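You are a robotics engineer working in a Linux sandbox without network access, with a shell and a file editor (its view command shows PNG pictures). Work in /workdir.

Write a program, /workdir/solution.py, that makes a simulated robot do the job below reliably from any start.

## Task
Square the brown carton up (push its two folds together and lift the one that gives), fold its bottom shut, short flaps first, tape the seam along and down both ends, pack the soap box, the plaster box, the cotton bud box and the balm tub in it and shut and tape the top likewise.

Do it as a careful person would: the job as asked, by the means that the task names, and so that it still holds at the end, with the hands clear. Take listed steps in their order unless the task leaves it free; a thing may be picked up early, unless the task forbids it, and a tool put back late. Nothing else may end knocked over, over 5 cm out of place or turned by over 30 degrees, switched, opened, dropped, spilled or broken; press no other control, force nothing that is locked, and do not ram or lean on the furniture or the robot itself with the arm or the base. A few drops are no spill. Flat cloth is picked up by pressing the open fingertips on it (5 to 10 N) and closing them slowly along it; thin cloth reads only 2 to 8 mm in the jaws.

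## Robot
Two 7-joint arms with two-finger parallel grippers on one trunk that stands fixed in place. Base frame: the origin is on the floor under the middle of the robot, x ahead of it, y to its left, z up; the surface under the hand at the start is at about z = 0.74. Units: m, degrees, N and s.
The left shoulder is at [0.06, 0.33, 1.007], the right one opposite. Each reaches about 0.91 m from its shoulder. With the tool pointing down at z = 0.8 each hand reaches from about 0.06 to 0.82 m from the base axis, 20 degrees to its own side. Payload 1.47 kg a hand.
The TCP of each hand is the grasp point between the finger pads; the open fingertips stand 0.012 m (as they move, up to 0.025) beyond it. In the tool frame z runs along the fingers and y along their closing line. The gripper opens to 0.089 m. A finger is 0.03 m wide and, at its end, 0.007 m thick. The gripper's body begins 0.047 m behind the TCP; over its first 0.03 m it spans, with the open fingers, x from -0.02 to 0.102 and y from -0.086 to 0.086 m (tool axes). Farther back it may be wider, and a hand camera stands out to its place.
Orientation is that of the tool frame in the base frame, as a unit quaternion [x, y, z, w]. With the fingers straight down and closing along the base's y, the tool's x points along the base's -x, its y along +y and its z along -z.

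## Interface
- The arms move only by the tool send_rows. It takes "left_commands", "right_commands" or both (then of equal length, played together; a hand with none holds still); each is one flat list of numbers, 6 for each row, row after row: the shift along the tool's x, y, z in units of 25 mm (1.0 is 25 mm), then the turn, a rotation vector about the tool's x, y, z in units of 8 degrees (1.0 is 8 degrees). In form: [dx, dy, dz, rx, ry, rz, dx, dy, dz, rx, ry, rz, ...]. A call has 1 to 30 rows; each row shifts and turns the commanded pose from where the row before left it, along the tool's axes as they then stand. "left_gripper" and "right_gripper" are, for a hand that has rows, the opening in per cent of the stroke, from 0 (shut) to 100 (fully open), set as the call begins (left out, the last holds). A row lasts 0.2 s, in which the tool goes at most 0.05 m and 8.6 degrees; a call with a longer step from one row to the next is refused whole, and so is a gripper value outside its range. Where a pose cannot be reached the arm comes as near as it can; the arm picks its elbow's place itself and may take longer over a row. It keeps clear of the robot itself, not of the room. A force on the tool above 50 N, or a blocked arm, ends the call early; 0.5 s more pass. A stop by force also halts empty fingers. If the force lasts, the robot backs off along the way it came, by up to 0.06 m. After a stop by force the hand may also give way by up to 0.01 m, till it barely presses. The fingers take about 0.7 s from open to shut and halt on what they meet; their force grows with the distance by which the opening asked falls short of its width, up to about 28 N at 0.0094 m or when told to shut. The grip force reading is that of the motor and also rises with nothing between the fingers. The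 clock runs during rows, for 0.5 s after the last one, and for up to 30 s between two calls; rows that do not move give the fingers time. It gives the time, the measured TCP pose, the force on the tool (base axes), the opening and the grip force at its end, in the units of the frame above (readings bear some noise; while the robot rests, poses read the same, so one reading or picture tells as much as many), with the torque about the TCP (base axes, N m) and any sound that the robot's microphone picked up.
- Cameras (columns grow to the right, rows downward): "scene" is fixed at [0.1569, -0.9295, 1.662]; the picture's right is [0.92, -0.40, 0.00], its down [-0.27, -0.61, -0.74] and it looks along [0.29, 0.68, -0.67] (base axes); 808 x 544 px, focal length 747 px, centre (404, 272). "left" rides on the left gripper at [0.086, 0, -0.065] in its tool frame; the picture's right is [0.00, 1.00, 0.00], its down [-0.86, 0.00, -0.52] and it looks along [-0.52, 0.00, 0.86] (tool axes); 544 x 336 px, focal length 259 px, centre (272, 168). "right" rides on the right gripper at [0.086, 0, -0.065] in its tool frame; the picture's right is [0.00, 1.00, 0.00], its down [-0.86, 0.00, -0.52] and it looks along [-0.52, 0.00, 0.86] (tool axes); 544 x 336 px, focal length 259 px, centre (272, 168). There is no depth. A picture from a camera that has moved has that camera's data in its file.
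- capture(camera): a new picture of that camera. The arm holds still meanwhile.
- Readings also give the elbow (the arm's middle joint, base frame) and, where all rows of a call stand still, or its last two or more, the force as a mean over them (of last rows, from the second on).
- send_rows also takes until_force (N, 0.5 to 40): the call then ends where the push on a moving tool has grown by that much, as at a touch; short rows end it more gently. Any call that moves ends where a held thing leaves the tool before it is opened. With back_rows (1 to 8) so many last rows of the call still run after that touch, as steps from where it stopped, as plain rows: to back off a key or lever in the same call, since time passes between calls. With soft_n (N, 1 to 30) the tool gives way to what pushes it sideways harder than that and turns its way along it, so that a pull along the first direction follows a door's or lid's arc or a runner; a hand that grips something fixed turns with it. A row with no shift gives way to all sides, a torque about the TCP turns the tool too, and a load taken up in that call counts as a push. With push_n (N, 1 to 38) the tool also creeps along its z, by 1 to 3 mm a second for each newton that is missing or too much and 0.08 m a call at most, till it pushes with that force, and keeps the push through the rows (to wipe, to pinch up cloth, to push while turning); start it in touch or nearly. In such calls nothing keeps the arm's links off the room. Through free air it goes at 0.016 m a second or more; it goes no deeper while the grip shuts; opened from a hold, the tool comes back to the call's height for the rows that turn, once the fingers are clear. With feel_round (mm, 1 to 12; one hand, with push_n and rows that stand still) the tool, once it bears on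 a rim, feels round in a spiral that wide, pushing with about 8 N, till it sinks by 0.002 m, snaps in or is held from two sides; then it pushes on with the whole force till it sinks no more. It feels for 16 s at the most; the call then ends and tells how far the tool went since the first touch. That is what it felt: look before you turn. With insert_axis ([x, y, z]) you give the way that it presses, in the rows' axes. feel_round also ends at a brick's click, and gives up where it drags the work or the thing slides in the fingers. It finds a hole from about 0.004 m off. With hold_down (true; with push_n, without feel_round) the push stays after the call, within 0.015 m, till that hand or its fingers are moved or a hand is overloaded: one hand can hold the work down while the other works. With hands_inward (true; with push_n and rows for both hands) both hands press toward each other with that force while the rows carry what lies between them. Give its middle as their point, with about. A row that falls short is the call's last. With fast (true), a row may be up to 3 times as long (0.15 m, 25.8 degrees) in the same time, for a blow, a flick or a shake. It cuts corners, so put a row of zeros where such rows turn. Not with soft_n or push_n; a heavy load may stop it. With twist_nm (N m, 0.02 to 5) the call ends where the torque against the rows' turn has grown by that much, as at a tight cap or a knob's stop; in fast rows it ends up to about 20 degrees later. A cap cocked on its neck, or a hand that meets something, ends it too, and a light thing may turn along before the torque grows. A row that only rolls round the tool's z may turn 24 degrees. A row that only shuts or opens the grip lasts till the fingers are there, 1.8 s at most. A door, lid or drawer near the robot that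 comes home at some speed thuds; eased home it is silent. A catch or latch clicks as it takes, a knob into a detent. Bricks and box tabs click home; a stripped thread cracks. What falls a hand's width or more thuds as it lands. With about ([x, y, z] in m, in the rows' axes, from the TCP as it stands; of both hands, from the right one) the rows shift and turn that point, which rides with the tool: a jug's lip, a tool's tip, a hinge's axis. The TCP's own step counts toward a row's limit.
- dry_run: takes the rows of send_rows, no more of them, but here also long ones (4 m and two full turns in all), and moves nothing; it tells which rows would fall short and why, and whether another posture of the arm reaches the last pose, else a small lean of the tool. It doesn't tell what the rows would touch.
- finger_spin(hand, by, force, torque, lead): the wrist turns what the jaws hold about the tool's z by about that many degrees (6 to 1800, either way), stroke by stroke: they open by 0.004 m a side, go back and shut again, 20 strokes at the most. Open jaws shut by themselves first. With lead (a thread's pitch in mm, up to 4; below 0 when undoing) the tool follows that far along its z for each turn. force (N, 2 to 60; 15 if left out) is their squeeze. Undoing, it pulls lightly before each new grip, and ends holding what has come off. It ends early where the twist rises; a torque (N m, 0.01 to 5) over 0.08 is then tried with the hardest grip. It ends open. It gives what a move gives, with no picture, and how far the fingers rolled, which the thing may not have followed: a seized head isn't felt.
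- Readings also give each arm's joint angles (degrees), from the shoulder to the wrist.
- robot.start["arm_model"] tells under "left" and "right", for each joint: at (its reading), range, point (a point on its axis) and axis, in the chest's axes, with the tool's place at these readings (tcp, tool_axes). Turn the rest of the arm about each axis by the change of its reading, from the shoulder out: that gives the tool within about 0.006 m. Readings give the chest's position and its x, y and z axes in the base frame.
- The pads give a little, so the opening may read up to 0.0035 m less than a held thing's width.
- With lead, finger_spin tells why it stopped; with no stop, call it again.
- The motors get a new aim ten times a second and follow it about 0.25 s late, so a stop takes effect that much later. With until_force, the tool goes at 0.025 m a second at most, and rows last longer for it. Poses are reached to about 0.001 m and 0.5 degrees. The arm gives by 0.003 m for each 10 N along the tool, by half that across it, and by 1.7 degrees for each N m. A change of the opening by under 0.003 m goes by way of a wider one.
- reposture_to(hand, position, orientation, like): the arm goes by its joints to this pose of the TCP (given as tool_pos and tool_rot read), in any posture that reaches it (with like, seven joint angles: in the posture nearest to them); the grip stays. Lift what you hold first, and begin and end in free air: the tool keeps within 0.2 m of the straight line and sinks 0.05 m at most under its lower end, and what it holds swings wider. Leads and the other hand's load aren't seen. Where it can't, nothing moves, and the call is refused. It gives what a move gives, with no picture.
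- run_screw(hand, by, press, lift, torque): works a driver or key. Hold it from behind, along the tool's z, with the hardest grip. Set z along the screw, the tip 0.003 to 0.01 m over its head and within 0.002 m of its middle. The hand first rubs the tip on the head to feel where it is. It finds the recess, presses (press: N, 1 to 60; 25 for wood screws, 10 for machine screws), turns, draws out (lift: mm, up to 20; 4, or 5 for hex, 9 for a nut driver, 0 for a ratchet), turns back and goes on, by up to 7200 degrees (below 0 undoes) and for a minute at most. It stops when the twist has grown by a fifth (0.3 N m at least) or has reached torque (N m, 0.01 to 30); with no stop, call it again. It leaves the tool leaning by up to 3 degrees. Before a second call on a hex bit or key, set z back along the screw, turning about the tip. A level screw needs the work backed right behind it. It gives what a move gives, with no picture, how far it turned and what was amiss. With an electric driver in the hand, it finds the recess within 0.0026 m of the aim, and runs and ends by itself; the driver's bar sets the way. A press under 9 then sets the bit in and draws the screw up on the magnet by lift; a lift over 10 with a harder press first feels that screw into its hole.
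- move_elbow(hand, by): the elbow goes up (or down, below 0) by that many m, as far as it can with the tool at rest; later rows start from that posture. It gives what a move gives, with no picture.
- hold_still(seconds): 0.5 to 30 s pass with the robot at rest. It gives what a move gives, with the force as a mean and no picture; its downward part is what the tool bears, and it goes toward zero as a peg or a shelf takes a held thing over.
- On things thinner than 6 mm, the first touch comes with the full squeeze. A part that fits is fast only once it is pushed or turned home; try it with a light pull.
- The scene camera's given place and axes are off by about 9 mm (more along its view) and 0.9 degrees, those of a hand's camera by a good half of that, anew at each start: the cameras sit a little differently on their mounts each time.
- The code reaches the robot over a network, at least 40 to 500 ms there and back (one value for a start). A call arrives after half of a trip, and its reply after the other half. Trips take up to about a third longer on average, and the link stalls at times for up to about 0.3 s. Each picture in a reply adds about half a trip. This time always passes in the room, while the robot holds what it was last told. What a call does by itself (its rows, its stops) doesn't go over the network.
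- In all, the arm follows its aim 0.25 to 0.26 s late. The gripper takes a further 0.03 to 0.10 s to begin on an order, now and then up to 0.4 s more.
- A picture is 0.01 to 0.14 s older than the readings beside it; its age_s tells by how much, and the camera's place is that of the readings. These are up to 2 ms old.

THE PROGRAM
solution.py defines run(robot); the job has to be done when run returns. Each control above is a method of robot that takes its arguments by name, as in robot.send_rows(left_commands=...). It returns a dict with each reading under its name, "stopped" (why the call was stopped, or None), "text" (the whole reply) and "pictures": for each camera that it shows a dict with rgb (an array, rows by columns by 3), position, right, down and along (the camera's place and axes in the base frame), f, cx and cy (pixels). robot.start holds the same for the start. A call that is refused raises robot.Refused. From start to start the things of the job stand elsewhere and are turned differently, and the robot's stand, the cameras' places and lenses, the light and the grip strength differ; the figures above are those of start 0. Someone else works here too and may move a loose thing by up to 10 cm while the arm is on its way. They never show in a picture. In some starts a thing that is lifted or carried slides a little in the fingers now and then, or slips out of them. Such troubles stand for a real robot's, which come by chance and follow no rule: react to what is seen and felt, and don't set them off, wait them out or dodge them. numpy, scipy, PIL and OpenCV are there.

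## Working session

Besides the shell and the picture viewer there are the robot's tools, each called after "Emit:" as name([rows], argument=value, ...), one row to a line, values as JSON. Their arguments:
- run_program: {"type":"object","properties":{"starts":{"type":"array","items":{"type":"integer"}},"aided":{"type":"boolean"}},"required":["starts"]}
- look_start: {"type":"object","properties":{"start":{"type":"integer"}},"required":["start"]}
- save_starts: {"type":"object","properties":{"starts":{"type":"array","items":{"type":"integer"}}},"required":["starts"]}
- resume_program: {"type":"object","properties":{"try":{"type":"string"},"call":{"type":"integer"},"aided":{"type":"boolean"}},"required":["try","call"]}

Start 0 reads:
time_s: 0.0
left_tool_pos: [0.4588, 0.3341, 1.0394]
left_tool_rot: [0.0, 1.0, 0.0, 0.0]
left_contact_force: [0.5, 1.6, 0.1]
left_moment: [0.0, 0.02, -0.01]
left_width: 0.0889
left_gripper_force: 0.0
left_joint angles: [65.7, -29.9, -53.4, 120.0, -23.9, 79.9, -159.2]
left_elbow: [0.0491, 0.4558, 1.276]
right_tool_pos: [0.4616, -0.033, 0.9758]
right_tool_rot: [0.0, 1.0, 0.0, 0.0]
right_contact_force: [-0.6, 0.7, 0.0]
right_moment: [0.0, -0.01, 0.02]
right_width: 0.0887
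right_gripper_force: 0.2
right_joint angles: [23.8, 5.5, 13.2, 109.0, -1.4, 65.6, -142.5]
right_elbow: [0.1276, -0.2874, 1.2929]
chest position: [0.0, -0.0001, 1.0069]
chest axes: [[1.0, 0.0, 0.0], [0.0, 1.0, 0.0], [0.0, 0.0, 1.0]]
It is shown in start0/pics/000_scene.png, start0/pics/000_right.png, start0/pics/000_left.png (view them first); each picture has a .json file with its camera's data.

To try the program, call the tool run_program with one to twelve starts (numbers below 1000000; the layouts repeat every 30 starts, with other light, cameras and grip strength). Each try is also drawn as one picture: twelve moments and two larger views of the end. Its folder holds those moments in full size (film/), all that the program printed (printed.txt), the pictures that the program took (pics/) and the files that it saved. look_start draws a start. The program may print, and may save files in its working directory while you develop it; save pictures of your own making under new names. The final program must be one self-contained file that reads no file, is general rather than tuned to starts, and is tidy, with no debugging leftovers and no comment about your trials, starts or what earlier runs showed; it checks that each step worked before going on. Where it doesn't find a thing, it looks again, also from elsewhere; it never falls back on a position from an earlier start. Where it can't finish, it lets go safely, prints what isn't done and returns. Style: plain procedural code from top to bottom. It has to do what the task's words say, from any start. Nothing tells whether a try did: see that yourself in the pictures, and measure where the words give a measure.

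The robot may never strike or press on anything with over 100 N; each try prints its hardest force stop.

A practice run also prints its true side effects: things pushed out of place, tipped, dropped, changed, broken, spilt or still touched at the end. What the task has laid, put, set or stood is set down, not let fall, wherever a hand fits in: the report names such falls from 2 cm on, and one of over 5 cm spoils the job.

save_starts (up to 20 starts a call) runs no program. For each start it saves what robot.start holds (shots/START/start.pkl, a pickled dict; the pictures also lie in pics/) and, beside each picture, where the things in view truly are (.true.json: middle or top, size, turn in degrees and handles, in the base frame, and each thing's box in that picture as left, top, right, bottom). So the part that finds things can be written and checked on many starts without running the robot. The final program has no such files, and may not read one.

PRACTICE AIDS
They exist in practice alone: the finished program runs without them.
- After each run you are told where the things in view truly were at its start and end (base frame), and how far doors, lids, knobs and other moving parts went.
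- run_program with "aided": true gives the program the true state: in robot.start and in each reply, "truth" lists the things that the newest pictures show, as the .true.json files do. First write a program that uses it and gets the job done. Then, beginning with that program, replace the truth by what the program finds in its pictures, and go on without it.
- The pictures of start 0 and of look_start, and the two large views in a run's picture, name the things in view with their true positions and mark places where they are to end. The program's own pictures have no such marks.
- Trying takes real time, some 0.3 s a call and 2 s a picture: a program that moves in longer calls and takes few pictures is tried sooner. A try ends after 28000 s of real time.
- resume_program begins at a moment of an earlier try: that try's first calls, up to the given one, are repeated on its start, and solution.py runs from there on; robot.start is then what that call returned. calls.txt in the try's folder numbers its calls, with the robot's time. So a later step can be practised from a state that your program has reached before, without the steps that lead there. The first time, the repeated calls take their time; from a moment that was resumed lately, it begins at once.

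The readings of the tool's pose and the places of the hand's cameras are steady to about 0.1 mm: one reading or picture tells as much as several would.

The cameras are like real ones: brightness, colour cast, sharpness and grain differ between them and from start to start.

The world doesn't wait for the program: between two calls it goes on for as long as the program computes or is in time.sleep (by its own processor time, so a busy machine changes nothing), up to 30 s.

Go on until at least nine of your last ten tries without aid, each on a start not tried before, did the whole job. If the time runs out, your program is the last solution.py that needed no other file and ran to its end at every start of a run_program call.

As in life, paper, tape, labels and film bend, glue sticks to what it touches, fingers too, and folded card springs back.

```bash
cd /workdir; ls -laR . | head -50; cat start0/pics/*.json; nproc; free -g; python3 -V
```

```text
.:
total 16
drwxr-xr-x  4 agent agent 4096 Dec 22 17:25 .
drwxr-xr-x 22 root  root  4096 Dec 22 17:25 ..
drwxr-xr-x  2 agent agent 4096 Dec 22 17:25 pics
drwxr-xr-x  3 agent agent 4096 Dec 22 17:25 start0

./pics:
total 8
drwxr-xr-x 2 agent agent 4096 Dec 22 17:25 .
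drwxr-xr-x 4 agent agent 4096 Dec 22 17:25 ..

./start0:
total 12
drwxr-xr-x 3 agent agent 4096 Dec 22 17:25 .
drwxr-xr-x 4 agent agent 4096 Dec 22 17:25 ..
drwxr-xr-x 2 agent agent 4096 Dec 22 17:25 pics

./start0/pics:
total 1048
drwxr-xr-x 2 agent agent   4096 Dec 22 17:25 .
drwxr-xr-x 3 agent agent   4096 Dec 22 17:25 ..
-rw-r--r-- 1 agent agent    195 Jan  1  1970 000_left.json
-rw-r--r-- 1 agent agent 240310 Jan  1  1970 000_left.png
-rw-r--r-- 1 agent agent    197 Jan  1  1970 000_right.json
-rw-r--r-- 1 agent agent 235339 Jan  1  1970 000_right.png
-rw-r--r-- 1 agent agent    196 Jan  1  1970 000_scene.json
-rw-r--r-- 1 agent agent 571015 Jan  1  1970 000_scene.png
{"position": [0.3711, 0.334, 1.1047], "right": [0.0002, 1.0, -0.0017], "down": [0.8565, 0.0007, 0.5163], "along": [0.5163, -0.0016, -0.8565], "f": 259.4, "cx": 272.0, "cy": 168.0, "age_s": 0.023}{"position": [0.3752, -0.0331, 1.0408], "right": [0.0008, 1.0, -0.0012], "down": [0.8564, -0.0001, 0.5163], "along": [0.5163, -0.0014, -0.8564], "f": 259.4, "cx": 272.0, "cy": 168.0, "age_s": 0.04}{"position": [0.1569, -0.9295, 1.662], "right": [0.9182, -0.3962, 0.0], "down": [-0.2654, -0.615, -0.7425], "along": [0.2942, 0.6818, -0.6698], "f": 747.3, "cx": 404.0, "cy": 272.0, "age_s": 0.05}2
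               total        used        free      shared  buff/cache   available
Mem:               3           0           3           0           0           3
Swap:              0           0           0
Python 3.13.15
```

View /workdir/start0/pics/000_scene.png

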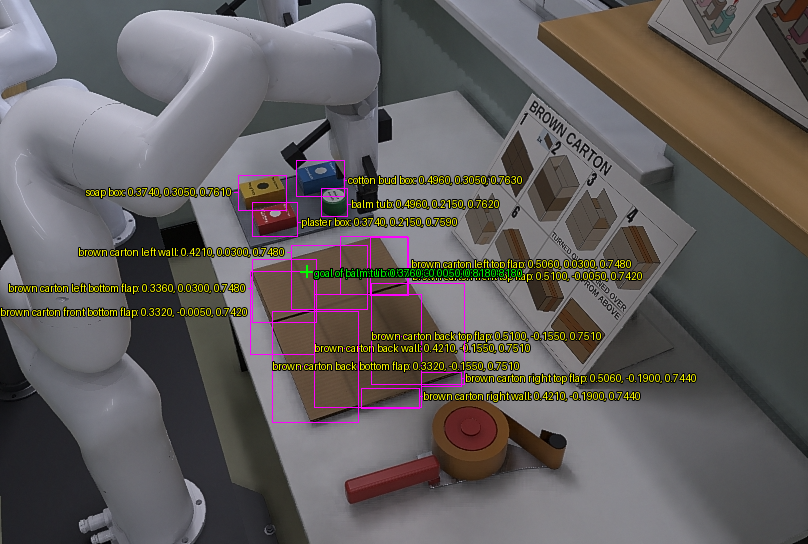

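View /workdir/start0/pics/000_right.png

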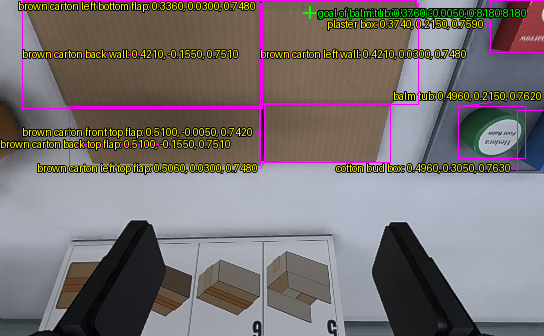

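View /workdir/start0/pics/000_left.png

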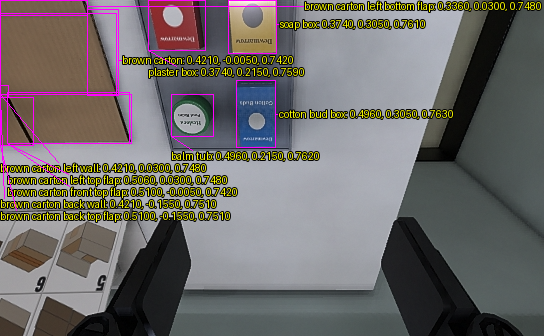

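Emit:
save_starts(starts=[0,1,2,3,4,5,6,7,8,9,10,11,12,13,14,15,16,17,18,19])

```text
shots/0: start.pkl, pics/000_scene.true.json, pics/000_right.true.json, pics/000_left.true.json
shots/1: start.pkl, pics/000_scene.true.json, pics/000_right.true.json, pics/000_left.true.json
shots/2: start.pkl, pics/000_scene.true.json, pics/000_right.true.json, pics/000_left.true.json
shots/3: start.pkl, pics/000_scene.true.json, pics/000_right.true.json, pics/000_left.true.json
shots/4: start.pkl, pics/000_scene.true.json, pics/000_right.true.json, pics/000_left.true.json
shots/5: start.pkl, pics/000_scene.true.json, pics/000_right.true.json, pics/000_left.true.json
shots/6: start.pkl, pics/000_scene.true.json, pics/000_right.true.json, pics/000_left.true.json
shots/7: start.pkl, pics/000_scene.true.json, pics/000_right.true.json, pics/000_left.true.json
shots/8: start.pkl, pics/000_scene.true.json, pics/000_right.true.json, pics/000_left.true.json
shots/9: start.pkl, pics/000_scene.true.json, pics/000_right.true.json, pics/000_left.true.json
shots/10: start.pkl, pics/000_scene.true.json, pics/000_right.true.json, pics/000_left.true.json
shots/11: start.pkl, pics/000_scene.true.json, pics/000_right.true.json, pics/000_left.true.json
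shots/12: start.pkl, pics/000_scene.true.json, pics/000_right.true.json, pics/000_left.true.json
shots/13: start.pkl, pics/000_scene.true.json, pics/000_right.true.json, pics/000_left.true.json
shots/14: start.pkl, pics/000_scene.true.json, pics/000_right.true.json, pics/000_left.true.json
shots/15: start.pkl, pics/000_scene.true.json, pics/000_right.true.json, pics/000_left.true.json
shots/16: start.pkl, pics/000_scene.true.json, pics/000_right.true.json, pics/000_left.true.json
shots/17: start.pkl, pics/000_scene.true.json, pics/000_right.true.json, pics/000_left.true.json
shots/18: start.pkl, pics/000_scene.true.json, pics/000_right.true.json, pics/000_left.true.json
shots/19: start.pkl, pics/000_scene.true.json, pics/000_right.true.json, pics/000_left.true.json
```

Emit:
save_starts(starts=[20,21,22,23,24,25,26,27,28,29])

```text
shots/20: start.pkl, pics/000_scene.true.json, pics/000_right.true.json, pics/000_left.true.json
shots/21: start.pkl, pics/000_scene.true.json, pics/000_right.true.json, pics/000_left.true.json
shots/22: start.pkl, pics/000_scene.true.json, pics/000_right.true.json, pics/000_left.true.json
shots/23: start.pkl, pics/000_scene.true.json, pics/000_right.true.json, pics/000_left.true.json
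shots/24: start.pkl, pics/000_scene.true.json, pics/000_right.true.json, pics/000_left.true.json
shots/25: start.pkl, pics/000_scene.true.json, pics/000_right.true.json, pics/000_left.true.json
shots/26: start.pkl, pics/000_scene.true.json, pics/000_right.true.json, pics/000_left.true.json
shots/27: start.pkl, pics/000_scene.true.json, pics/000_right.true.json, pics/000_left.true.json
shots/28: start.pkl, pics/000_scene.true.json, pics/000_right.true.json, pics/000_left.true.json
shots/29: start.pkl, pics/000_scene.true.json, pics/000_right.true.json, pics/000_left.true.json
```

```bash
cd /workdir; ls -R shots/0; cat shots/0/pics/000_scene.true.json; python3 -c "
import pickle
d=pickle.load(open('shots/0/start.pkl','rb'))
for k,v in d.items():
    if k=='pictures':
        for c,p in v.items(): print(c,{a:(b if a!='rgb' else b.shape) for a,b in p.items()})
    else: print(k,':',v)
"; pip list 2>/dev/null
```

```text
shots/0:
pics
start.pkl

shots/0/pics:
000_left.json
000_left.png
000_left.true.json
000_right.json
000_right.png
000_right.true.json
000_scene.json
000_scene.png
000_scene.true.json
{"time_s": 0.0, "things": [{"name": "brown carton", "centre": [0.421, -0.005, 0.742], "size": [0.22, 0.101, 0.004], "yaw": -90.0, "tilt": 0, "foot_top_z": [0.74, 0.743]}, {"name": "soap box", "centre": [0.374, 0.305, 0.761], "size": [0.052, 0.082, 0.03], "yaw": -90.0, "tilt": 0, "foot_top_z": [0.746, 0.776], "box": [238, 175, 286, 210]}, {"name": "brown carton inside", "top": [0.376, -0.005, 0.818], "size": [0.208, 0.138], "yaw": -90.0}, {"name": "plaster box", "centre": [0.374, 0.215, 0.759], "size": [0.05, 0.075, 0.026], "yaw": -90.0, "tilt": 0, "foot_top_z": [0.746, 0.772], "box": [252, 202, 297, 236]}, {"name": "cotton bud box", "centre": [0.496, 0.305, 0.763], "size": [0.05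, 0.085, 0.034], "yaw": -90.0, "tilt": 0, "foot_top_z": [0.746, 0.78], "box": [296, 160, 344, 196]}, {"name": "balm tub", "centre": [0.496, 0.215, 0.762], "size": [0.052, 0.052, 0.033], "yaw": -90.0, "tilt": 0, "foot_top_z": [0.746, 0.779], "box": [321, 188, 347, 216]}, {"name": "brown carton left wall", "centre": [0.421, 0.03, 0.748], "moves": "turns", "axis": [-1.0, 0.0, 0.0], "pivot": [0.421, -0.045, 0.749], "now": 2.0, "shut_open": [90.0, 0.0], "box": [291, 245, 367, 309]}, {"name": "brown carton left top flap", "centre": [0.506, 0.03, 0.748], "handles": [[0.536, 0.03, 0.748]], "moves": "turns", "axis": [0.0, 1.0, -0.03], "pivot": [0.468, 0.03, 0.748], "now": 0.0, "shut_open": [90.0, 0.0], "box": [340, 236, 407, 294]}, {"name": "brown carton front top flap", "centre": [0.51, -0.005, 0.742], "handles": [[0.54, -0.005, 0.742]], "moves": "turns", "axis": [0.0, -1.0, 0.0], "pivot": [0.472, -0.005, 0.742], "now": 0.0, "shut_open": [90.0, 0.0], "box": [370, 237, 408, 295]}, {"name": "brown carton back wall", "centre": [0.421, -0.155, 0.751], "moves": "turns", "axis": [-1.0, 0.0, 0.0], "pivot": [0.421, -0.265, 0.749], "now": 178.0, "shut_open": [90.0, 0.0], "box": [314, 294, 421, 407]}, {"name": "brown carton back top flap", "centre": [0.51, -0.155, 0.751], "handles": [[0.54, -0.155, 0.751]], "moves": "turns", "axis": [0.0, 1.0, 0.0], "pivot": [0.472, -0.155, 0.751], "now": 0.0, "shut_open": [90.0, 0.0], "box": [371, 283, 464, 384]}, {"name": "brown carton left bottom flap", "centre": [0.336, 0.03, 0.748], "handles": [[0.306, 0.006, 0.749]], "moves": "turns", "axis": [0.0, -1.0, 0.03], "pivot": [0.374, 0.03, 0.748], "now": 0.0, "shut_open": [90.0, 0.0], "box": [252, 259, 316, 322]}, {"name": "brown carton front bottom flap", "centre": [0.332, -0.005, 0.742], "handles": [[0.302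, 0.031, 0.742]], "moves": "turns", "axis": [0.0, 1.0, 0.0], "pivot": [0.37, -0.005, 0.742], "now": 0.0, "shut_open": [90.0, 0.0], "box": [250, 271, 314, 354]}, {"name": "brown carton right wall", "centre": [0.421, -0.19, 0.744], "moves": "turns", "axis": [-1.0, 0.0, 0.0], "pivot": [0.421, -0.115, 0.743], "now": 2.0, "shut_open": [90.0, 0.0], "box": [361, 388, 419, 408]}, {"name": "brown carton right top flap", "centre": [0.506, -0.19, 0.744], "handles": [[0.536, -0.19, 0.744]], "moves": "turns", "axis": [0.0, -1.0, 0.03], "pivot": [0.468, -0.19, 0.744], "now": -0.0, "shut_open": [90.0, 0.0], "box": [421, 372, 461, 386]}, {"name": "brown carton back bottom flap", "centre": [0.332, -0.155, 0.751], "handles": [[0.302, -0.191, 0.751]], "moves": "turns", "axis": [0.0, -1.0, 0.0], "pivot": [0.37, -0.155, 0.751], "now": 0.0, "shut_open": [90.0, 0.0], "box": [272, 311, 358, 422]}]}stopped : None
text : time_s: 0.0
left_tool_pos: [0.4588, 0.3341, 1.0394]
left_tool_rot: [0.0, 1.0, 0.0, 0.0]
left_contact_force: [0.5, 1.6, 0.1]
left_moment: [0.0, 0.02, -0.01]
left_width: 0.0889
left_gripper_force: 0.0
left_joint angles: [65.7, -29.9, -53.4, 120.0, -23.9, 79.9, -159.2]
left_elbow: [0.0491, 0.4558, 1.276]
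right_tool_pos: [0.4616, -0.033, 0.9758]
right_tool_rot: [0.0, 1.0, 0.0, 0.0]
right_contact_force: [-0.6, 0.7, 0.0]
right_moment: [0.0, -0.01, 0.02]
right_width: 0.0887
right_gripper_force: 0.2
right_joint angles: [23.8, 5.5, 13.2, 109.0, -1.4, 65.6, -142.5]
right_elbow: [0.1276, -0.2874, 1.2929]
chest position: [0.0, -0.0001, 1.0069]
chest axes: [[1.0, 0.0, 0.0], [0.0, 1.0, 0.0], [0.0, 0.0, 1.0]]
time_s : 0.0
left_tool_pos : [0.4588, 0.3341, 1.0394]
left_tool_rot : [0.0, 1.0, 0.0, 0.0]
left_contact_force : [0.5, 1.6, 0.1]
left_moment : [0.0, 0.02, -0.01]
left_width : 0.0889
left_gripper_force : 0.0
left_joint angles : [65.7, -29.9, -53.4, 120.0, -23.9, 79.9, -159.2]
left_elbow : [0.0491, 0.4558, 1.276]
right_tool_pos : [0.4616, -0.033, 0.9758]
right_tool_rot : [0.0, 1.0, 0.0, 0.0]
right_contact_force : [-0.6, 0.7, 0.0]
right_moment : [0.0, -0.01, 0.02]
right_width : 0.0887
right_gripper_force : 0.2
right_joint angles : [23.8, 5.5, 13.2, 109.0, -1.4, 65.6, -142.5]
right_elbow : [0.1276, -0.2874, 1.2929]
chest position : [0.0, -0.0001, 1.0069]
chest axes : [[1.0, 0.0, 0.0], [0.0, 1.0, 0.0], [0.0, 0.0, 1.0]]
scene {'position': array([ 0.1569, -0.9295,  1.662 ]), 'right': array([ 0.9182, -0.3962,  0.    ]), 'down': array([-0.2654, -0.615 , -0.7425]), 'along': array([ 0.2942,  0.6818, -0.6698]), 'f': 747.3, 'cx': 404.0, 'cy': 272.0, 'age_s': 0.05, 'rgb': (544, 808, 3)}
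right {'position': array([ 0.3752, -0.0331,  1.0408]), 'right': array([ 8.0e-04,  1.0e+00, -1.2e-03]), 'down': array([ 8.564e-01, -1.000e-04,  5.163e-01]), 'along': array([ 0.5163, -0.0014, -0.8564]), 'f': 259.4, 'cx': 272.0, 'cy': 168.0, 'age_s': 0.04, 'rgb': (336, 544, 3)}
left {'position': array([0.3711, 0.334 , 1.1047]), 'right': array([ 2.0e-04,  1.0e+00, -1.7e-03]), 'down': array([8.565e-01, 7.000e-04, 5.163e-01]), 'along': array([ 0.5163, -0.0016, -0.8565]), 'f': 259.4, 'cx': 272.0, 'cy': 168.0, 'age_s': 0.023, 'rgb': (336, 544, 3)}
arm_model : {'left': {'at': [65.71, -29.87, -53.4, 119.96, -23.94, 79.88, -159.22], 'range': [[-175.0, 175.0], [-116.0, 118.0], [-175.0, 175.0], [-3.0, 181.0], [-175.0, 175.0], [-95.0, 178.0], [-175.0, 175.0]], 'point': [[0.06, 0.33, 0.0], [0.06, 0.33, 0.0], [0.0, 0.463, 0.2541], [0.0496, 0.4556, 0.2697], [0.3877, 0.3611, 0.2792], [0.3877, 0.3611, 0.2792], [0.4587, 0.3342, 0.1822]], 'axis': [[0.0, 0.0, -1.0], [0.9115, 0.4113, 0.0], [0.2048, -0.4539, -0.8672], [0.2571, 0.8798, -0.3998], [-0.9205, 0.3488, 0.1758], [0.3543, 0.9351, -0.0004], [0.0003, 0.0003, 1.0]], 'slides': [False, False, False, False, False, False, False], 'tcp': [0.4587, 0.3341, 0.0324], 'tool_axes': [[-1.0, -0.0005, 0.0003], [-0.0005, 1.0, -0.0003], [-0.0003, -0.0003, -1.0]]}, 'right': {'at': [23.79, 5.52, 13.22, 109.05, -1.39, 65.59, -142.47], 'range': [[-175.0, 175.0], [-116.0, 118.0], [-175.0, 175.0], [-3.0, 181.0], [-175.0, 175.0], [-95.0, 178.0], [-175.0, 175.0]], 'point': [[0.06, -0.33, 0.0], [0.06, -0.33, 0.0], [0.0858, -0.3186, 0.2916], [0.1275, -0.2871, 0.2867], [0.4014, -0.0791, 0.2157], [0.4014, -0.0791, 0.2157], [0.4616, -0.0328, 0.1187]], 'axis': [[0.0, 0.0, 1.0], [-0.4034, 0.915, 0.0], [0.088, 0.0388, 0.9954], [-0.601, 0.7989, 0.022], [0.7221, 0.5547, -0.4133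], [-0.6091, 0.7931, 0.0], [0.0, -0.0001, -1.0]], 'slides': [False, False, False, False, False, False, False], 'tcp': [0.4616, -0.0328, -0.0311], 'tool_axes': [[-1.0, 0.0, 0.0], [0.0, 1.0, -0.0001], [0.0, -0.0001, -1.0]]}}
```

```bash
cd /workdir; mkdir -p tmp; python3 -c "
from PIL import Image
im=Image.open('shots/0/pics/000_scene.png'); im.resize((1616,1088),Image.LANCZOS).save('tmp/a.png')
im.crop((430,80,710,390)).resize((1120,1240),Image.LANCZOS).save('tmp/b.png')
"; python3 -m pip list 2>/dev/null; python3 -c "import cv2,scipy,numpy;print(cv2.__version__,scipy.__version__,numpy.__version__)"; python3 -c "import mujoco"; python3 -c "import matplotlib"; which gcc g++ cc
```

```text
4.12.0 1.16.1 2.3.5Traceback (most recent call last):
  File "<string>", line 1, in <module>
    import matplotlib
ModuleNotFoundError: No module named 'matplotlib'
which: no gcc in (/usr/local/sbin:/usr/local/bin:/usr/sbin:/usr/bin:/sbin:/bin)
which: no g++ in (/usr/local/sbin:/usr/local/bin:/usr/sbin:/usr/bin:/sbin:/bin)
which: no cc in (/usr/local/sbin:/usr/local/bin:/usr/sbin:/usr/bin:/sbin:/bin)
```

View /workdir/tmp/a.png

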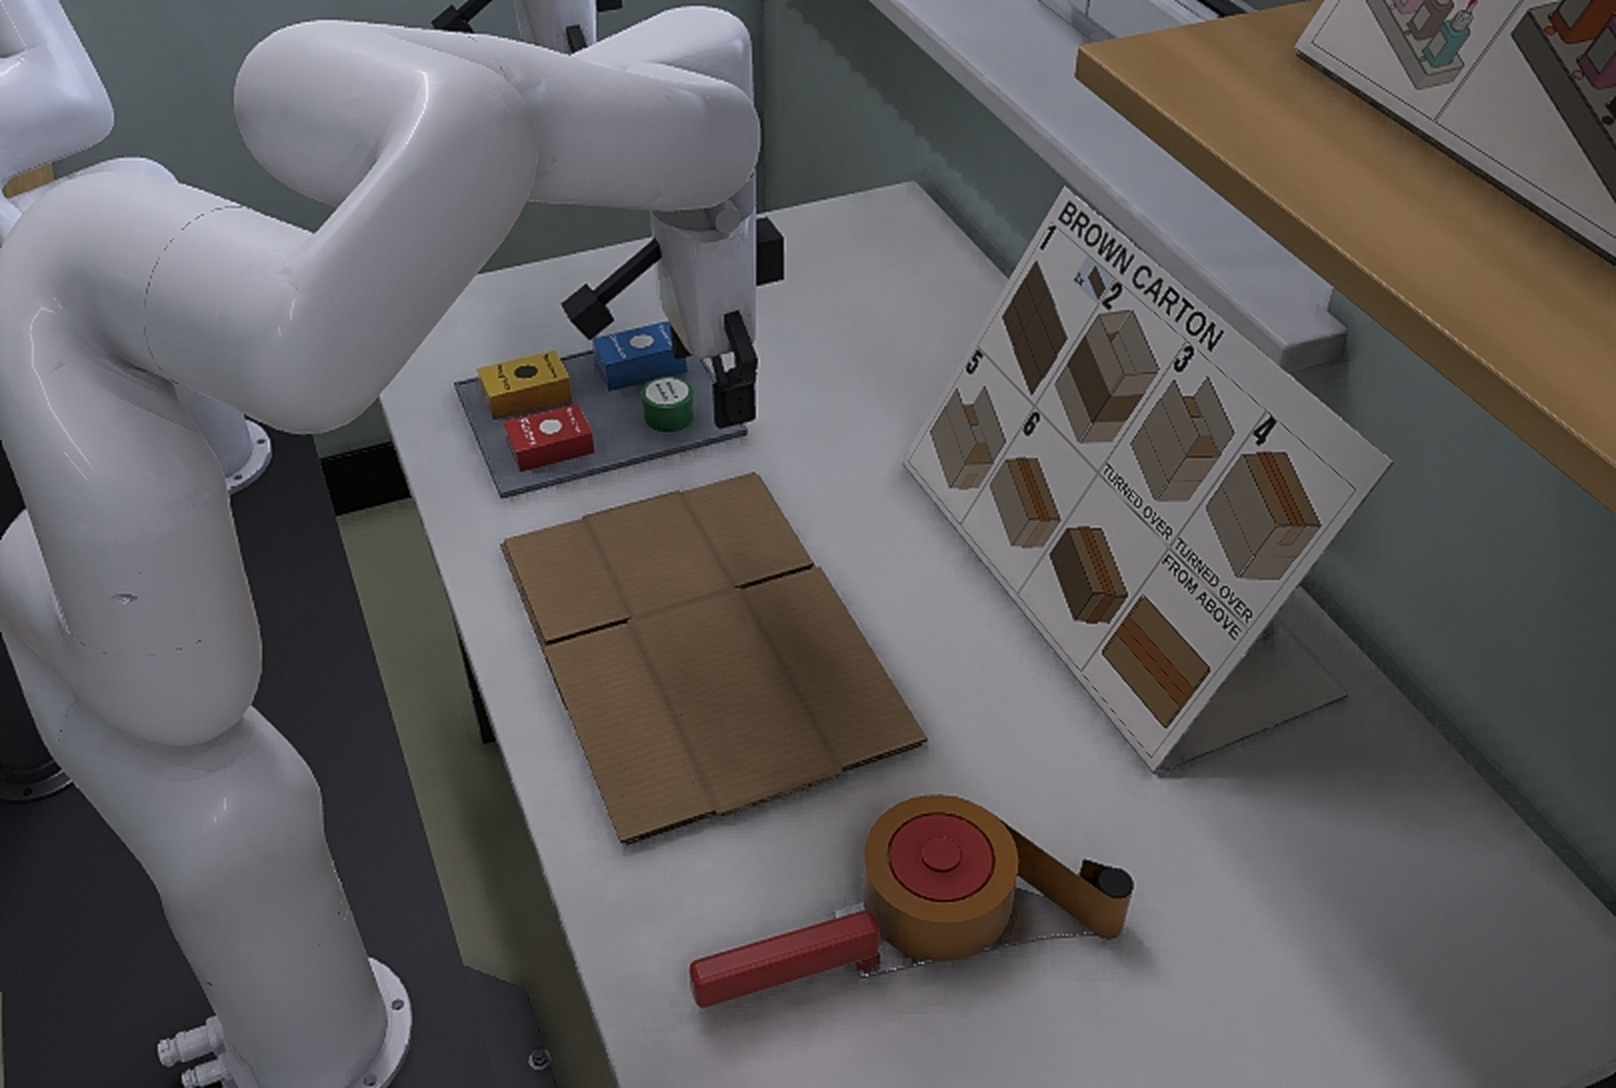

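View /workdir/tmp/b.png

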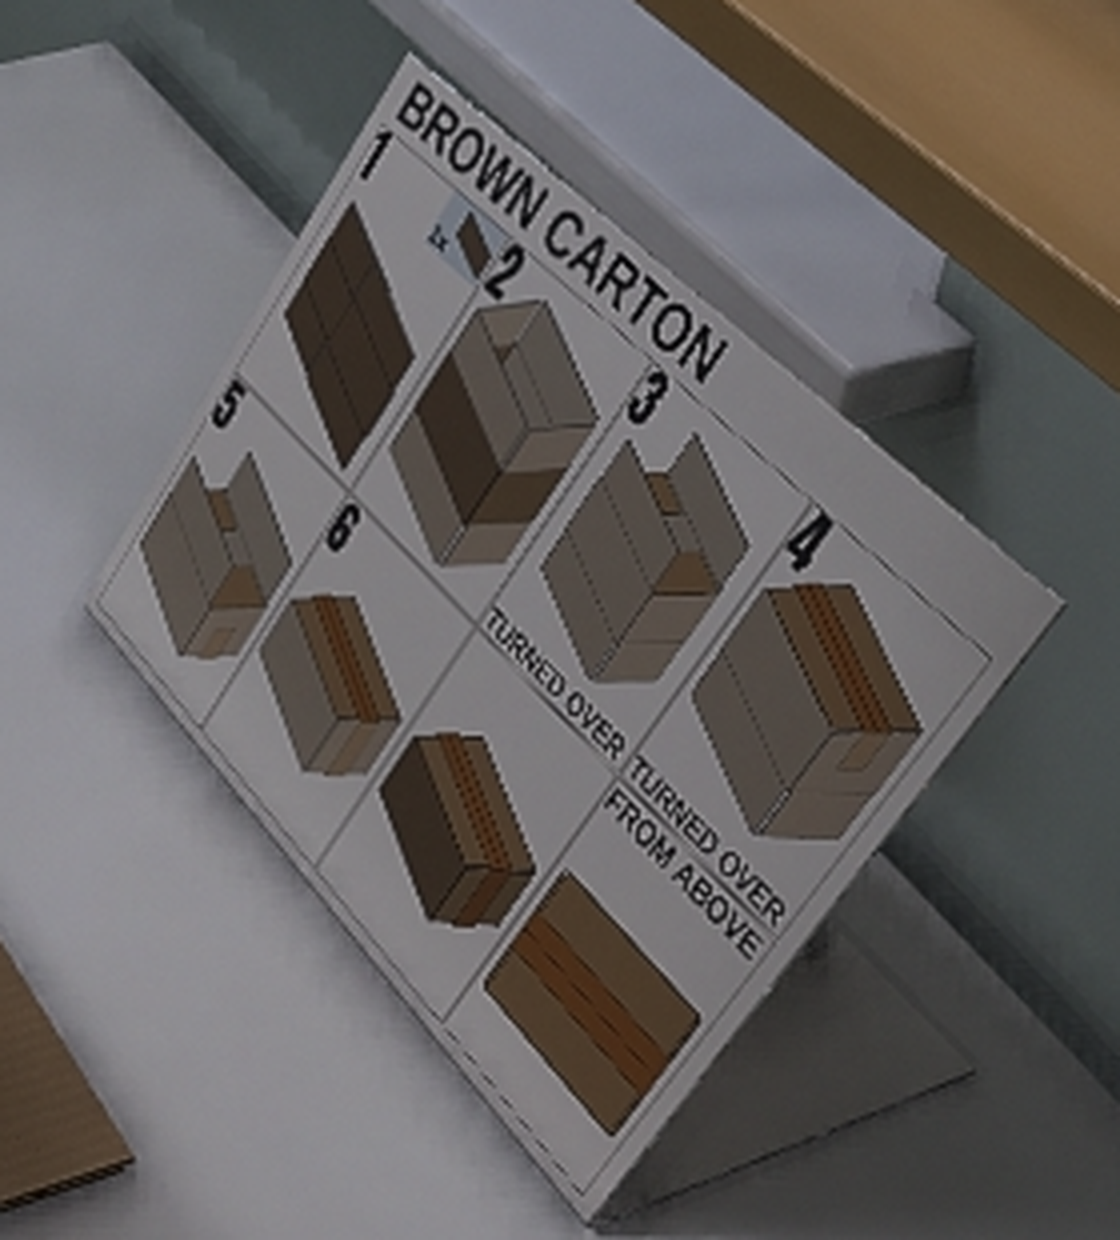

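```bash
cd /workdir; python3 -c "import mujoco; print(mujoco.__version__)"; python3 - <<'E'
import json,pickle
from PIL import Image
for s in range(30):
    t=json.load(open(f'shots/{s}/pics/000_scene.true.json'))['things']
    d=pickle.load(open(f'shots/{s}/start.pkl','rb'))
    print(s,d['left_tool_pos'],d['right_tool_pos'],d['chest position'],d['pictures']['scene']['position'],d['pictures']['scene']['f'],d['pictures']['left']['f'],d['pictures']['right']['f'])
    for x in t:
        if 'wall' in x['name'] or 'flap' in x['name'] or 'inside' in x['name']: continue
        print('    ',x['name'],x.get('centre'),x.get('size'),x.get('yaw'))
for k in range(3):
    M=Image.new('RGB',(606*3,408*4))
    for i in range(10):
        s=k*10+i
        M.paste(Image.open(f'shots/{s}/pics/000_scene.png').resize((606,408),Image.LANCZOS),((i%3)*606,(i//3)*408))
    M.save(f'tmp/m{k}.png')
E
```

```text
3.10.0
0 [0.4588, 0.3341, 1.0394] [0.4616, -0.033, 0.9758] [0.0, -0.0001, 1.0069] [ 0.1569 -0.9295  1.662 ] 747.3 259.4 259.4
     brown carton [0.421, -0.005, 0.742] [0.22, 0.101, 0.004] -90.0
     soap box [0.374, 0.305, 0.761] [0.052, 0.082, 0.03] -90.0
     plaster box [0.374, 0.215, 0.759] [0.05, 0.075, 0.026] -90.0
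     cotton bud box [0.496, 0.305, 0.763] [0.05, 0.085, 0.034] -90.0
     balm tub [0.496, 0.215, 0.762] [0.052, 0.052, 0.033] -90.0
1 [0.4284, 0.2865, 1.0367] [0.4501, -0.108, 1.0284] [0.0002, 0.0, 1.0069] [-0.0366 -0.5457  1.4001] 747.3 259.4 259.4
     brown carton [0.371, -0.055, 0.742] [0.22, 0.101, 0.004] -90.0
     soap box [0.554, 0.271, 0.761] [0.052, 0.082, 0.03] 85.0
     plaster box [0.563, 0.361, 0.759] [0.05, 0.075, 0.026] 85.0
     cotton bud box [0.433, 0.283, 0.763] [0.05, 0.085, 0.034] 85.0
     balm tub [0.442, 0.373, 0.762] [0.052, 0.052, 0.033] 85.0
     goods board [0.497, 0.322, 0.744] [0.19, 0.25, 0.009] 85.0
     leaflet [0.705, -0.127, 0.873] [0.42, 0.193, 0.265] -95.0
2 [0.4305, 0.3381, 1.0776] [0.3819, -0.0876, 1.0694] [0.0001, -0.0, 1.0072] [ 0.022  -0.6288  1.4254] 747.3 259.4 259.4
     brown carton [0.421, -0.055, 0.742] [0.22, 0.101, 0.004] -90.0
     soap box [0.441, 0.28, 0.761] [0.052, 0.082, 0.03] 59.0
     plaster box [0.488, 0.357, 0.759] [0.05, 0.075, 0.026] 59.0
     cotton bud box [0.337, 0.344, 0.763] [0.05, 0.085, 0.034] 59.0
     balm tub [0.383, 0.421, 0.762] [0.052, 0.052, 0.033] 59.0
     goods board [0.411, 0.351, 0.744] [0.19, 0.25, 0.009] 59.0
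3 [0.5538, 0.3187, 1.0291] [0.4471, -0.1195, 1.0058] [-0.0001, 0.0, 1.0071] [0.0438 0.4582 1.5774] 672.5 259.4 259.4
     brown carton [0.371, -0.055, 0.742] [0.22, 0.101, 0.004] -90.0
     soap box [0.428, 0.356, 0.761] [0.052, 0.082, 0.03] -95.0
     plaster box [0.421, 0.266, 0.759] [0.05, 0.075, 0.026] -95.0
     cotton bud box [0.549, 0.346, 0.763] [0.05, 0.085, 0.034] -95.0
     balm tub [0.542, 0.257, 0.762] [0.052, 0.052, 0.033] -95.0
     goods board [0.486, 0.306, 0.744] [0.19, 0.25, 0.009] -95.0
     leaflet [0.736, -0.127, 0.873] [0.42, 0.193, 0.265] -97.0
4 [0.4228, 0.1876, 1.0744] [0.4524, -0.0975, 1.0127] [0.0001, 0.0002, 1.0073] [0.4072 0.6548 1.4669] 690.0 259.4 259.4
     brown carton [0.571, -0.055, 0.742] [0.22, 0.101, 0.004] -90.0
     soap box [0.522, 0.261, 0.761] [0.052, 0.082, 0.03] -91.0
     plaster box [0.52, 0.171, 0.759] [0.05, 0.075, 0.026] -91.0
     cotton bud box [0.644, 0.259, 0.763] [0.05, 0.085, 0.034] -91.0
     balm tub [0.642, 0.169, 0.762] [0.052, 0.052, 0.033] -91.0
     goods board [0.583, 0.215, 0.744] [0.19, 0.25, 0.009] -91.0
5 [0.3625, 0.288, 1.0851] [0.3771, -0.1054, 1.0834] [-0.0, 0.0, 1.007] [ 0.4116 -0.5313  1.5261] 574.4 259.4 259.4
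     brown carton [0.571, -0.005, 0.742] [0.22, 0.101, 0.004] -90.0
     soap box [0.524, 0.305, 0.761] [0.052, 0.082, 0.03] -90.0
     plaster box [0.524, 0.215, 0.759] [0.05, 0.075, 0.026] -90.0
     cotton bud box [0.646, 0.305, 0.763] [0.05, 0.085, 0.034] -90.0
     balm tub [0.646, 0.215, 0.762] [0.052, 0.052, 0.033] -90.0
     goods board [0.586, 0.26, 0.744] [0.19, 0.25, 0.009] -90.0
6 [0.4924, 0.2411, 0.9974] [0.3816, -0.0877, 1.0683] [0.0, 0.0, 1.007] [ 0.1163 -0.5467  1.502 ] 747.3 259.4 259.4
     brown carton [0.471, -0.055, 0.742] [0.22, 0.101, 0.004] -90.0
     soap box [0.424, 0.255, 0.761] [0.052, 0.082, 0.03] -90.0
     plaster box [0.424, 0.165, 0.759] [0.05, 0.075, 0.026] -90.0
     cotton bud box [0.546, 0.255, 0.763] [0.05, 0.085, 0.034] -90.0
     balm tub [0.546, 0.165, 0.762] [0.052, 0.052, 0.033] -90.0
     goods board [0.486, 0.21, 0.744] [0.19, 0.25, 0.009] -90.0
7 [0.4627, 0.2554, 0.996] [0.4497, -0.1093, 1.0534] [0.0, -0.0, 1.007] [ 0.0217 -0.5656  1.3427] 747.3 259.4 259.4
     brown carton [0.521, -0.055, 0.742] [0.22, 0.101, 0.004] -90.0
     soap box [0.474, 0.255, 0.761] [0.052, 0.082, 0.03] -90.0
     plaster box [0.474, 0.165, 0.759] [0.05, 0.075, 0.026] -90.0
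     cotton bud box [0.596, 0.255, 0.763] [0.05, 0.085, 0.034] -90.0
     balm tub [0.596, 0.165, 0.762] [0.052, 0.052, 0.033] -90.0
     goods board [0.536, 0.21, 0.744] [0.19, 0.25, 0.009] -90.0
8 [0.4363, 0.3078, 1.0262] [0.3786, -0.101, 1.0653] [-0.0, 0.0001, 1.0069] [-0.1847  0.4744  1.8475] 747.3 259.4 259.4
     brown carton [0.421, -0.055, 0.742] [0.22, 0.101, 0.004] -90.0
     soap box [0.374, 0.255, 0.761] [0.052, 0.082, 0.03] -90.0
     plaster box [0.374, 0.165, 0.759] [0.05, 0.075, 0.026] -90.0
     cotton bud box [0.496, 0.255, 0.763] [0.05, 0.085, 0.034] -90.0
     balm tub [0.496, 0.165, 0.762] [0.052, 0.052, 0.033] -90.0
     goods board [0.436, 0.21, 0.744] [0.19, 0.25, 0.009] -90.0
     leaflet [0.713, -0.127, 0.873] [0.42, 0.193, 0.265] -87.0
9 [0.4072, 0.2201, 1.0826] [0.4467, -0.1207, 0.9876] [-0.0001, 0.0001, 1.0069] [ 0.1733 -0.9252  1.602 ] 747.3 259.4 259.4
     brown carton [0.521, -0.055, 0.742] [0.22, 0.101, 0.004] -90.0
     soap box [0.576, 0.418, 0.761] [0.052, 0.082, 0.03] -125.0
     plaster box [0.524, 0.345, 0.759] [0.05, 0.075, 0.026] -125.0
     cotton bud box [0.675, 0.347, 0.763] [0.05, 0.085, 0.034] -125.0
     balm tub [0.623, 0.274, 0.762] [0.052, 0.052, 0.033] -125.0
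10 [0.4032, 0.4807, 1.0826] [0.5133, 0.0071, 0.9881] [0.0, -0.0001, 1.0071] [ 0.2838 -0.6051  1.4731] 747.3 259.4 259.4
     brown carton [0.371, -0.005, 0.742] [0.22, 0.101, 0.004] -90.0
     soap box [0.304, 0.429, 0.761] [0.052, 0.082, 0.03] -89.0
     plaster box [0.306, 0.339, 0.759] [0.05, 0.075, 0.026] -89.0
     cotton bud box [0.426, 0.431, 0.763] [0.05, 0.085, 0.034] -89.0
     balm tub [0.428, 0.341, 0.762] [0.052, 0.052, 0.033] -89.0
     leaflet [0.718, -0.075, 0.873] [0.42, 0.193, 0.265] -81.0
11 [0.4718, 0.2506, 1.0147] [0.4464, -0.1226, 1.0339] [0.0, -0.0001, 1.0069] [ 0.2112 -0.6812  1.3701] 668.2 259.4 259.4
     brown carton [0.521, -0.055, 0.742] [0.22, 0.101, 0.004] -90.0
     soap box [0.474, 0.255, 0.761] [0.052, 0.082, 0.03] -90.0
     plaster box [0.474, 0.165, 0.759] [0.05, 0.075, 0.026] -90.0
     cotton bud box [0.596, 0.255, 0.763] [0.05, 0.085, 0.034] -90.0
     balm tub [0.596, 0.165, 0.762] [0.052, 0.052, 0.033] -90.0
     goods board [0.536, 0.21, 0.744] [0.19, 0.25, 0.009] -90.0
12 [0.4295, 0.3174, 0.9998] [0.4563, -0.0773, 1.0242] [-0.0, 0.0001, 1.007] [ 0.3913 -0.6374  1.4158] 665.2 259.4 259.4
     brown carton [0.471, -0.005, 0.742] [0.22, 0.101, 0.004] -90.0
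     soap box [0.424, 0.305, 0.761] [0.052, 0.082, 0.03] -90.0
     plaster box [0.424, 0.215, 0.759] [0.05, 0.075, 0.026] -90.0
     cotton bud box [0.546, 0.305, 0.763] [0.05, 0.085, 0.034] -90.0
     balm tub [0.546, 0.215, 0.762] [0.052, 0.052, 0.033] -90.0
     goods board [0.486, 0.26, 0.744] [0.19, 0.25, 0.009] -90.0
13 [0.4007, 0.2315, 1.0511] [0.4257, -0.1818, 1.0436] [0.0001, -0.0002, 1.0071] [ 0.3551 -0.6905  1.424 ] 624.2 259.4 259.4
     brown carton [0.571, -0.055, 0.742] [0.22, 0.101, 0.004] -90.0
     soap box [0.524, 0.255, 0.761] [0.052, 0.082, 0.03] -90.0
     plaster box [0.524, 0.165, 0.759] [0.05, 0.075, 0.026] -90.0
     cotton bud box [0.646, 0.255, 0.763] [0.05, 0.085, 0.034] -90.0
     balm tub [0.646, 0.165, 0.762] [0.052, 0.052, 0.033] -90.0
     goods board [0.586, 0.21, 0.744] [0.19, 0.25, 0.009] -90.0
14 [0.3851, 0.2562, 1.0664] [0.4515, -0.1018, 1.0408] [-0.0002, 0.0, 1.007] [ 0.2279 -0.5362  1.5678] 654.5 259.4 259.4
     brown carton [0.471, -0.055, 0.742] [0.22, 0.101, 0.004] -90.0
     soap box [0.424, 0.255, 0.761] [0.052, 0.082, 0.03] -90.0
     plaster box [0.424, 0.165, 0.759] [0.05, 0.075, 0.026] -90.0
     cotton bud box [0.546, 0.255, 0.763] [0.05, 0.085, 0.034] -90.0
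     balm tub [0.546, 0.165, 0.762] [0.052, 0.052, 0.033] -90.0
15 [0.4216, 0.1903, 1.0243] [0.4538, -0.0903, 1.0294] [0.0001, -0.0, 1.007] [ 0.2352 -0.6239  1.4754] 683.5 259.4 259.4
     brown carton [0.471, -0.055, 0.742] [0.22, 0.101, 0.004] -90.0
     soap box [0.424, 0.255, 0.761] [0.052, 0.082, 0.03] -90.0
     plaster box [0.424, 0.165, 0.759] [0.05, 0.075, 0.026] -90.0
     cotton bud box [0.546, 0.255, 0.763] [0.05, 0.085, 0.034] -90.0
     balm tub [0.546, 0.165, 0.762] [0.052, 0.052, 0.033] -90.0
     goods board [0.486, 0.21, 0.744] [0.19, 0.25, 0.009] -90.0
16 [0.4177, 0.1991, 1.0809] [0.437, -0.1526, 1.0165] [-0.0001, 0.0, 1.0071] [ 0.175  -0.7722  1.7925] 747.3 259.4 259.4
     brown carton [0.471, -0.055, 0.742] [0.22, 0.101, 0.004] -90.0
     soap box [0.424, 0.255, 0.761] [0.052, 0.082, 0.03] -90.0
     plaster box [0.424, 0.165, 0.759] [0.05, 0.075, 0.026] -90.0
     cotton bud box [0.546, 0.255, 0.763] [0.05, 0.085, 0.034] -90.0
     balm tub [0.546, 0.165, 0.762] [0.052, 0.052, 0.033] -90.0
17 [0.4392, 0.3253, 0.9954] [0.4619, -0.0249, 1.0235] [-0.0001, -0.0001, 1.0071] [0.3295 0.1433 1.7758] 610.0 259.4 259.4
     brown carton [0.471, 0.045, 0.742] [0.22, 0.101, 0.004] -90.0
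     soap box [0.424, 0.355, 0.761] [0.052, 0.082, 0.03] -90.0
     plaster box [0.424, 0.265, 0.759] [0.05, 0.075, 0.026] -90.0
     cotton bud box [0.546, 0.355, 0.763] [0.05, 0.085, 0.034] -90.0
     balm tub [0.546, 0.265, 0.762] [0.052, 0.052, 0.033] -90.0
     goods board [0.486, 0.31, 0.744] [0.19, 0.25, 0.009] -90.0
     leaflet [0.837, -0.014, 0.873] [0.42, 0.193, 0.265] -98.0
18 [0.4172, 0.2003, 1.0142] [0.3839, -0.0779, 1.069] [0.0, 0.0001, 1.0071] [ 0.1652 -0.672   1.4229] 642.5 259.4 259.4
     brown carton [0.421, -0.055, 0.742] [0.22, 0.101, 0.004] -90.0
     soap box [0.374, 0.255, 0.761] [0.052, 0.082, 0.03] -90.0
     plaster box [0.374, 0.165, 0.759] [0.05, 0.075, 0.026] -90.0
     cotton bud box [0.496, 0.255, 0.763] [0.05, 0.085, 0.034] -90.0
     balm tub [0.496, 0.165, 0.762] [0.052, 0.052, 0.033] -90.0
     goods board [0.436, 0.21, 0.744] [0.19, 0.25, 0.009] -90.0
19 [0.3779, 0.2671, 1.0682] [0.4452, -0.1266, 1.0178] [0.0, -0.0001, 1.0068] [ 0.0791 -0.7253  1.8571] 747.3 259.4 259.4
     brown carton [0.421, -0.055, 0.742] [0.22, 0.101, 0.004] -90.0
     soap box [0.374, 0.255, 0.761] [0.052, 0.082, 0.03] -90.0
     plaster box [0.374, 0.165, 0.759] [0.05, 0.075, 0.026] -90.0
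     cotton bud box [0.496, 0.255, 0.763] [0.05, 0.085, 0.034] -90.0
     balm tub [0.496, 0.165, 0.762] [0.052, 0.052, 0.033] -90.0
20 [0.3909, 0.2481, 1.0472] [0.5398, -0.1524, 0.9759] [0.0, 0.0001, 1.0071] [0.4581 0.705  1.5088] 609.9 259.4 259.4
     brown carton [0.571, -0.055, 0.742] [0.22, 0.101, 0.004] -90.0
     soap box [0.581, 0.265, 0.761] [0.052, 0.082, 0.03] 3.0
     plaster box [0.671, 0.271, 0.759] [0.05, 0.075, 0.026] 3.0
     cotton bud box [0.574, 0.387, 0.763] [0.05, 0.085, 0.034] 3.0
     balm tub [0.664, 0.392, 0.762] [0.052, 0.052, 0.033] 3.0
     leaflet [0.876, -0.118, 0.873] [0.42, 0.193, 0.265] -100.0
     red tape gun [0.581, -0.468, 0.769] [0.307, 0.125, 0.058] 6.0
21 [0.4533, 0.2623, 0.993] [0.4302, -0.1708, 1.0117] [0.0001, 0.0001, 1.0072] [ 0.2523 -1.0501  1.4892] 747.3 259.4 259.4
     brown carton [0.471, -0.055, 0.742] [0.22, 0.101, 0.004] -90.0
     soap box [0.418, 0.262, 0.761] [0.052, 0.082, 0.03] -88.0
     plaster box [0.422, 0.172, 0.759] [0.05, 0.075, 0.026] -88.0
     cotton bud box [0.54, 0.266, 0.763] [0.05, 0.085, 0.034] -88.0
     balm tub [0.544, 0.177, 0.762] [0.052, 0.052, 0.033] -88.0
     goods board [0.482, 0.219, 0.744] [0.19, 0.25, 0.009] -88.0
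22 [0.3666, 0.3461, 1.0778] [0.451, -0.103, 1.0491] [0.0003, -0.0003, 1.007] [ 0.4167 -0.5133  1.476 ] 570.6 259.4 259.4
     brown carton [0.571, 0.045, 0.742] [0.22, 0.101, 0.004] -90.0
     soap box [0.524, 0.355, 0.761] [0.052, 0.082, 0.03] -90.0
     plaster box [0.524, 0.265, 0.759] [0.05, 0.075, 0.026] -90.0
     cotton bud box [0.646, 0.355, 0.763] [0.05, 0.085, 0.034] -90.0
     balm tub [0.646, 0.265, 0.762] [0.052, 0.052, 0.033] -90.0
23 [0.5101, 0.4225, 1.037] [0.4582, -0.0661, 1.0154] [0.0001, -0.0001, 1.007] [ 0.3307 -0.6913  1.9042] 744.4 259.4 259.4
     brown carton [0.568, -0.004, 0.742] [0.22, 0.101, 0.004] -89.0
     soap box [0.751, 0.345, 0.761] [0.052, 0.082, 0.03] 99.0
     plaster box [0.737, 0.434, 0.759] [0.05, 0.075, 0.026] 99.0
     cotton bud box [0.631, 0.325, 0.763] [0.05, 0.085, 0.034] 99.0
     balm tub [0.616, 0.414, 0.762] [0.052, 0.052, 0.033] 99.0
     goods board [0.683, 0.379, 0.744] [0.19, 0.25, 0.009] 99.0
24 [0.3982, 0.2359, 1.0436] [0.3862, -0.0648, 1.0593] [-0.0001, -0.0, 1.007] [ 0.2718 -0.6129  1.456 ] 543.4 259.4 259.4
     brown carton [0.471, -0.055, 0.742] [0.22, 0.101, 0.004] -90.0
     soap box [0.682, 0.253, 0.761] [0.052, 0.082, 0.03] 89.0
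     plaster box [0.684, 0.342, 0.759] [0.05, 0.075, 0.026] 89.0
     cotton bud box [0.56, 0.255, 0.763] [0.05, 0.085, 0.034] 89.0
     balm tub [0.562, 0.345, 0.762] [0.052, 0.052, 0.033] 89.0
     goods board [0.621, 0.299, 0.744] [0.19, 0.25, 0.009] 89.0
25 [0.3891, 0.2504, 1.059] [0.4487, -0.1124, 1.0318] [0.0, -0.0002, 1.0069] [ 0.1893 -0.6947  1.3967] 637.4 259.4 259.4
     brown carton [0.471, -0.055, 0.742] [0.22, 0.101, 0.004] -90.0
     soap box [0.494, 0.253, 0.761] [0.052, 0.082, 0.03] 89.0
     plaster box [0.495, 0.343, 0.759] [0.05, 0.075, 0.026] 89.0
     cotton bud box [0.372, 0.255, 0.763] [0.05, 0.085, 0.034] 89.0
     balm tub [0.373, 0.345, 0.762] [0.052, 0.052, 0.033] 89.0
26 [0.474, 0.3737, 1.0542] [0.4572, -0.0711, 1.0423] [0.0, -0.0, 1.0069] [ 0.2442 -0.5474  1.5591] 526.4 259.4 259.4
     brown carton [0.371, -0.055, 0.742] [0.22, 0.101, 0.004] -90.0
     soap box [0.322, 0.386, 0.761] [0.052, 0.082, 0.03] -98.0
     plaster box [0.309, 0.297, 0.759] [0.05, 0.075, 0.026] -98.0
     cotton bud box [0.442, 0.369, 0.763] [0.05, 0.085, 0.034] -98.0
     balm tub [0.429, 0.28, 0.762] [0.052, 0.052, 0.033] -98.0
     goods board [0.376, 0.333, 0.744] [0.19, 0.25, 0.009] -98.0
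     leaflet [0.72, -0.122, 0.873] [0.42, 0.193, 0.265] -89.0
27 [0.4758, 0.4449, 1.0005] [0.492, 0.0196, 1.0544] [-0.0, -0.0002, 1.007] [ 0.2119 -0.5447  1.5125] 747.3 259.4 259.4
     soap box [0.482, 0.336, 0.761] [0.052, 0.082, 0.03] 69.0
     plaster box [0.514, 0.42, 0.759] [0.05, 0.075, 0.026] 69.0
     cotton bud box [0.368, 0.379, 0.763] [0.05, 0.085, 0.034] 69.0
     balm tub [0.401, 0.463, 0.762] [0.052, 0.052, 0.033] 69.0
     goods board [0.44, 0.4, 0.744] [0.19, 0.25, 0.009] 69.0
28 [0.4523, 0.4539, 1.0004] [0.4626, 0.0147, 1.0266] [-0.0, -0.0001, 1.0069] [ 0.2816 -0.6527  1.3411] 582.7 259.4 259.4
     brown carton [0.421, -0.005, 0.742] [0.22, 0.101, 0.004] -90.0
     soap box [0.52, 0.339, 0.761] [0.052, 0.082, 0.03] 68.0
     plaster box [0.553, 0.423, 0.759] [0.05, 0.075, 0.026] 68.0
     cotton bud box [0.406, 0.384, 0.763] [0.05, 0.085, 0.034] 68.0
     balm tub [0.44, 0.468, 0.762] [0.052, 0.052, 0.033] 68.0
     goods board [0.479, 0.404, 0.744] [0.19, 0.25, 0.009] 68.0
     leaflet [0.711, -0.072, 0.873] [0.42, 0.193, 0.265] -88.0
29 [0.3668, 0.2823, 1.0825] [0.4614, -0.0371, 1.0375] [0.0001, 0.0, 1.007] [0.0599 0.3751 1.6223] 657.1 259.4 259.4
     brown carton [0.521, -0.005, 0.742] [0.22, 0.101, 0.004] -90.0
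     soap box [0.573, 0.305, 0.761] [0.052, 0.082, 0.03] 82.0
     plaster box [0.585, 0.394, 0.759] [0.05, 0.075, 0.026] 82.0
     cotton bud box [0.452, 0.322, 0.763] [0.05, 0.085, 0.034] 82.0
     balm tub [0.464, 0.411, 0.762] [0.052, 0.052, 0.033] 82.0
     goods board [0.517, 0.358, 0.744] [0.19, 0.25, 0.009] 82.0
     leaflet [0.85, -0.054, 0.873] [0.42, 0.193, 0.265] -74.0
```

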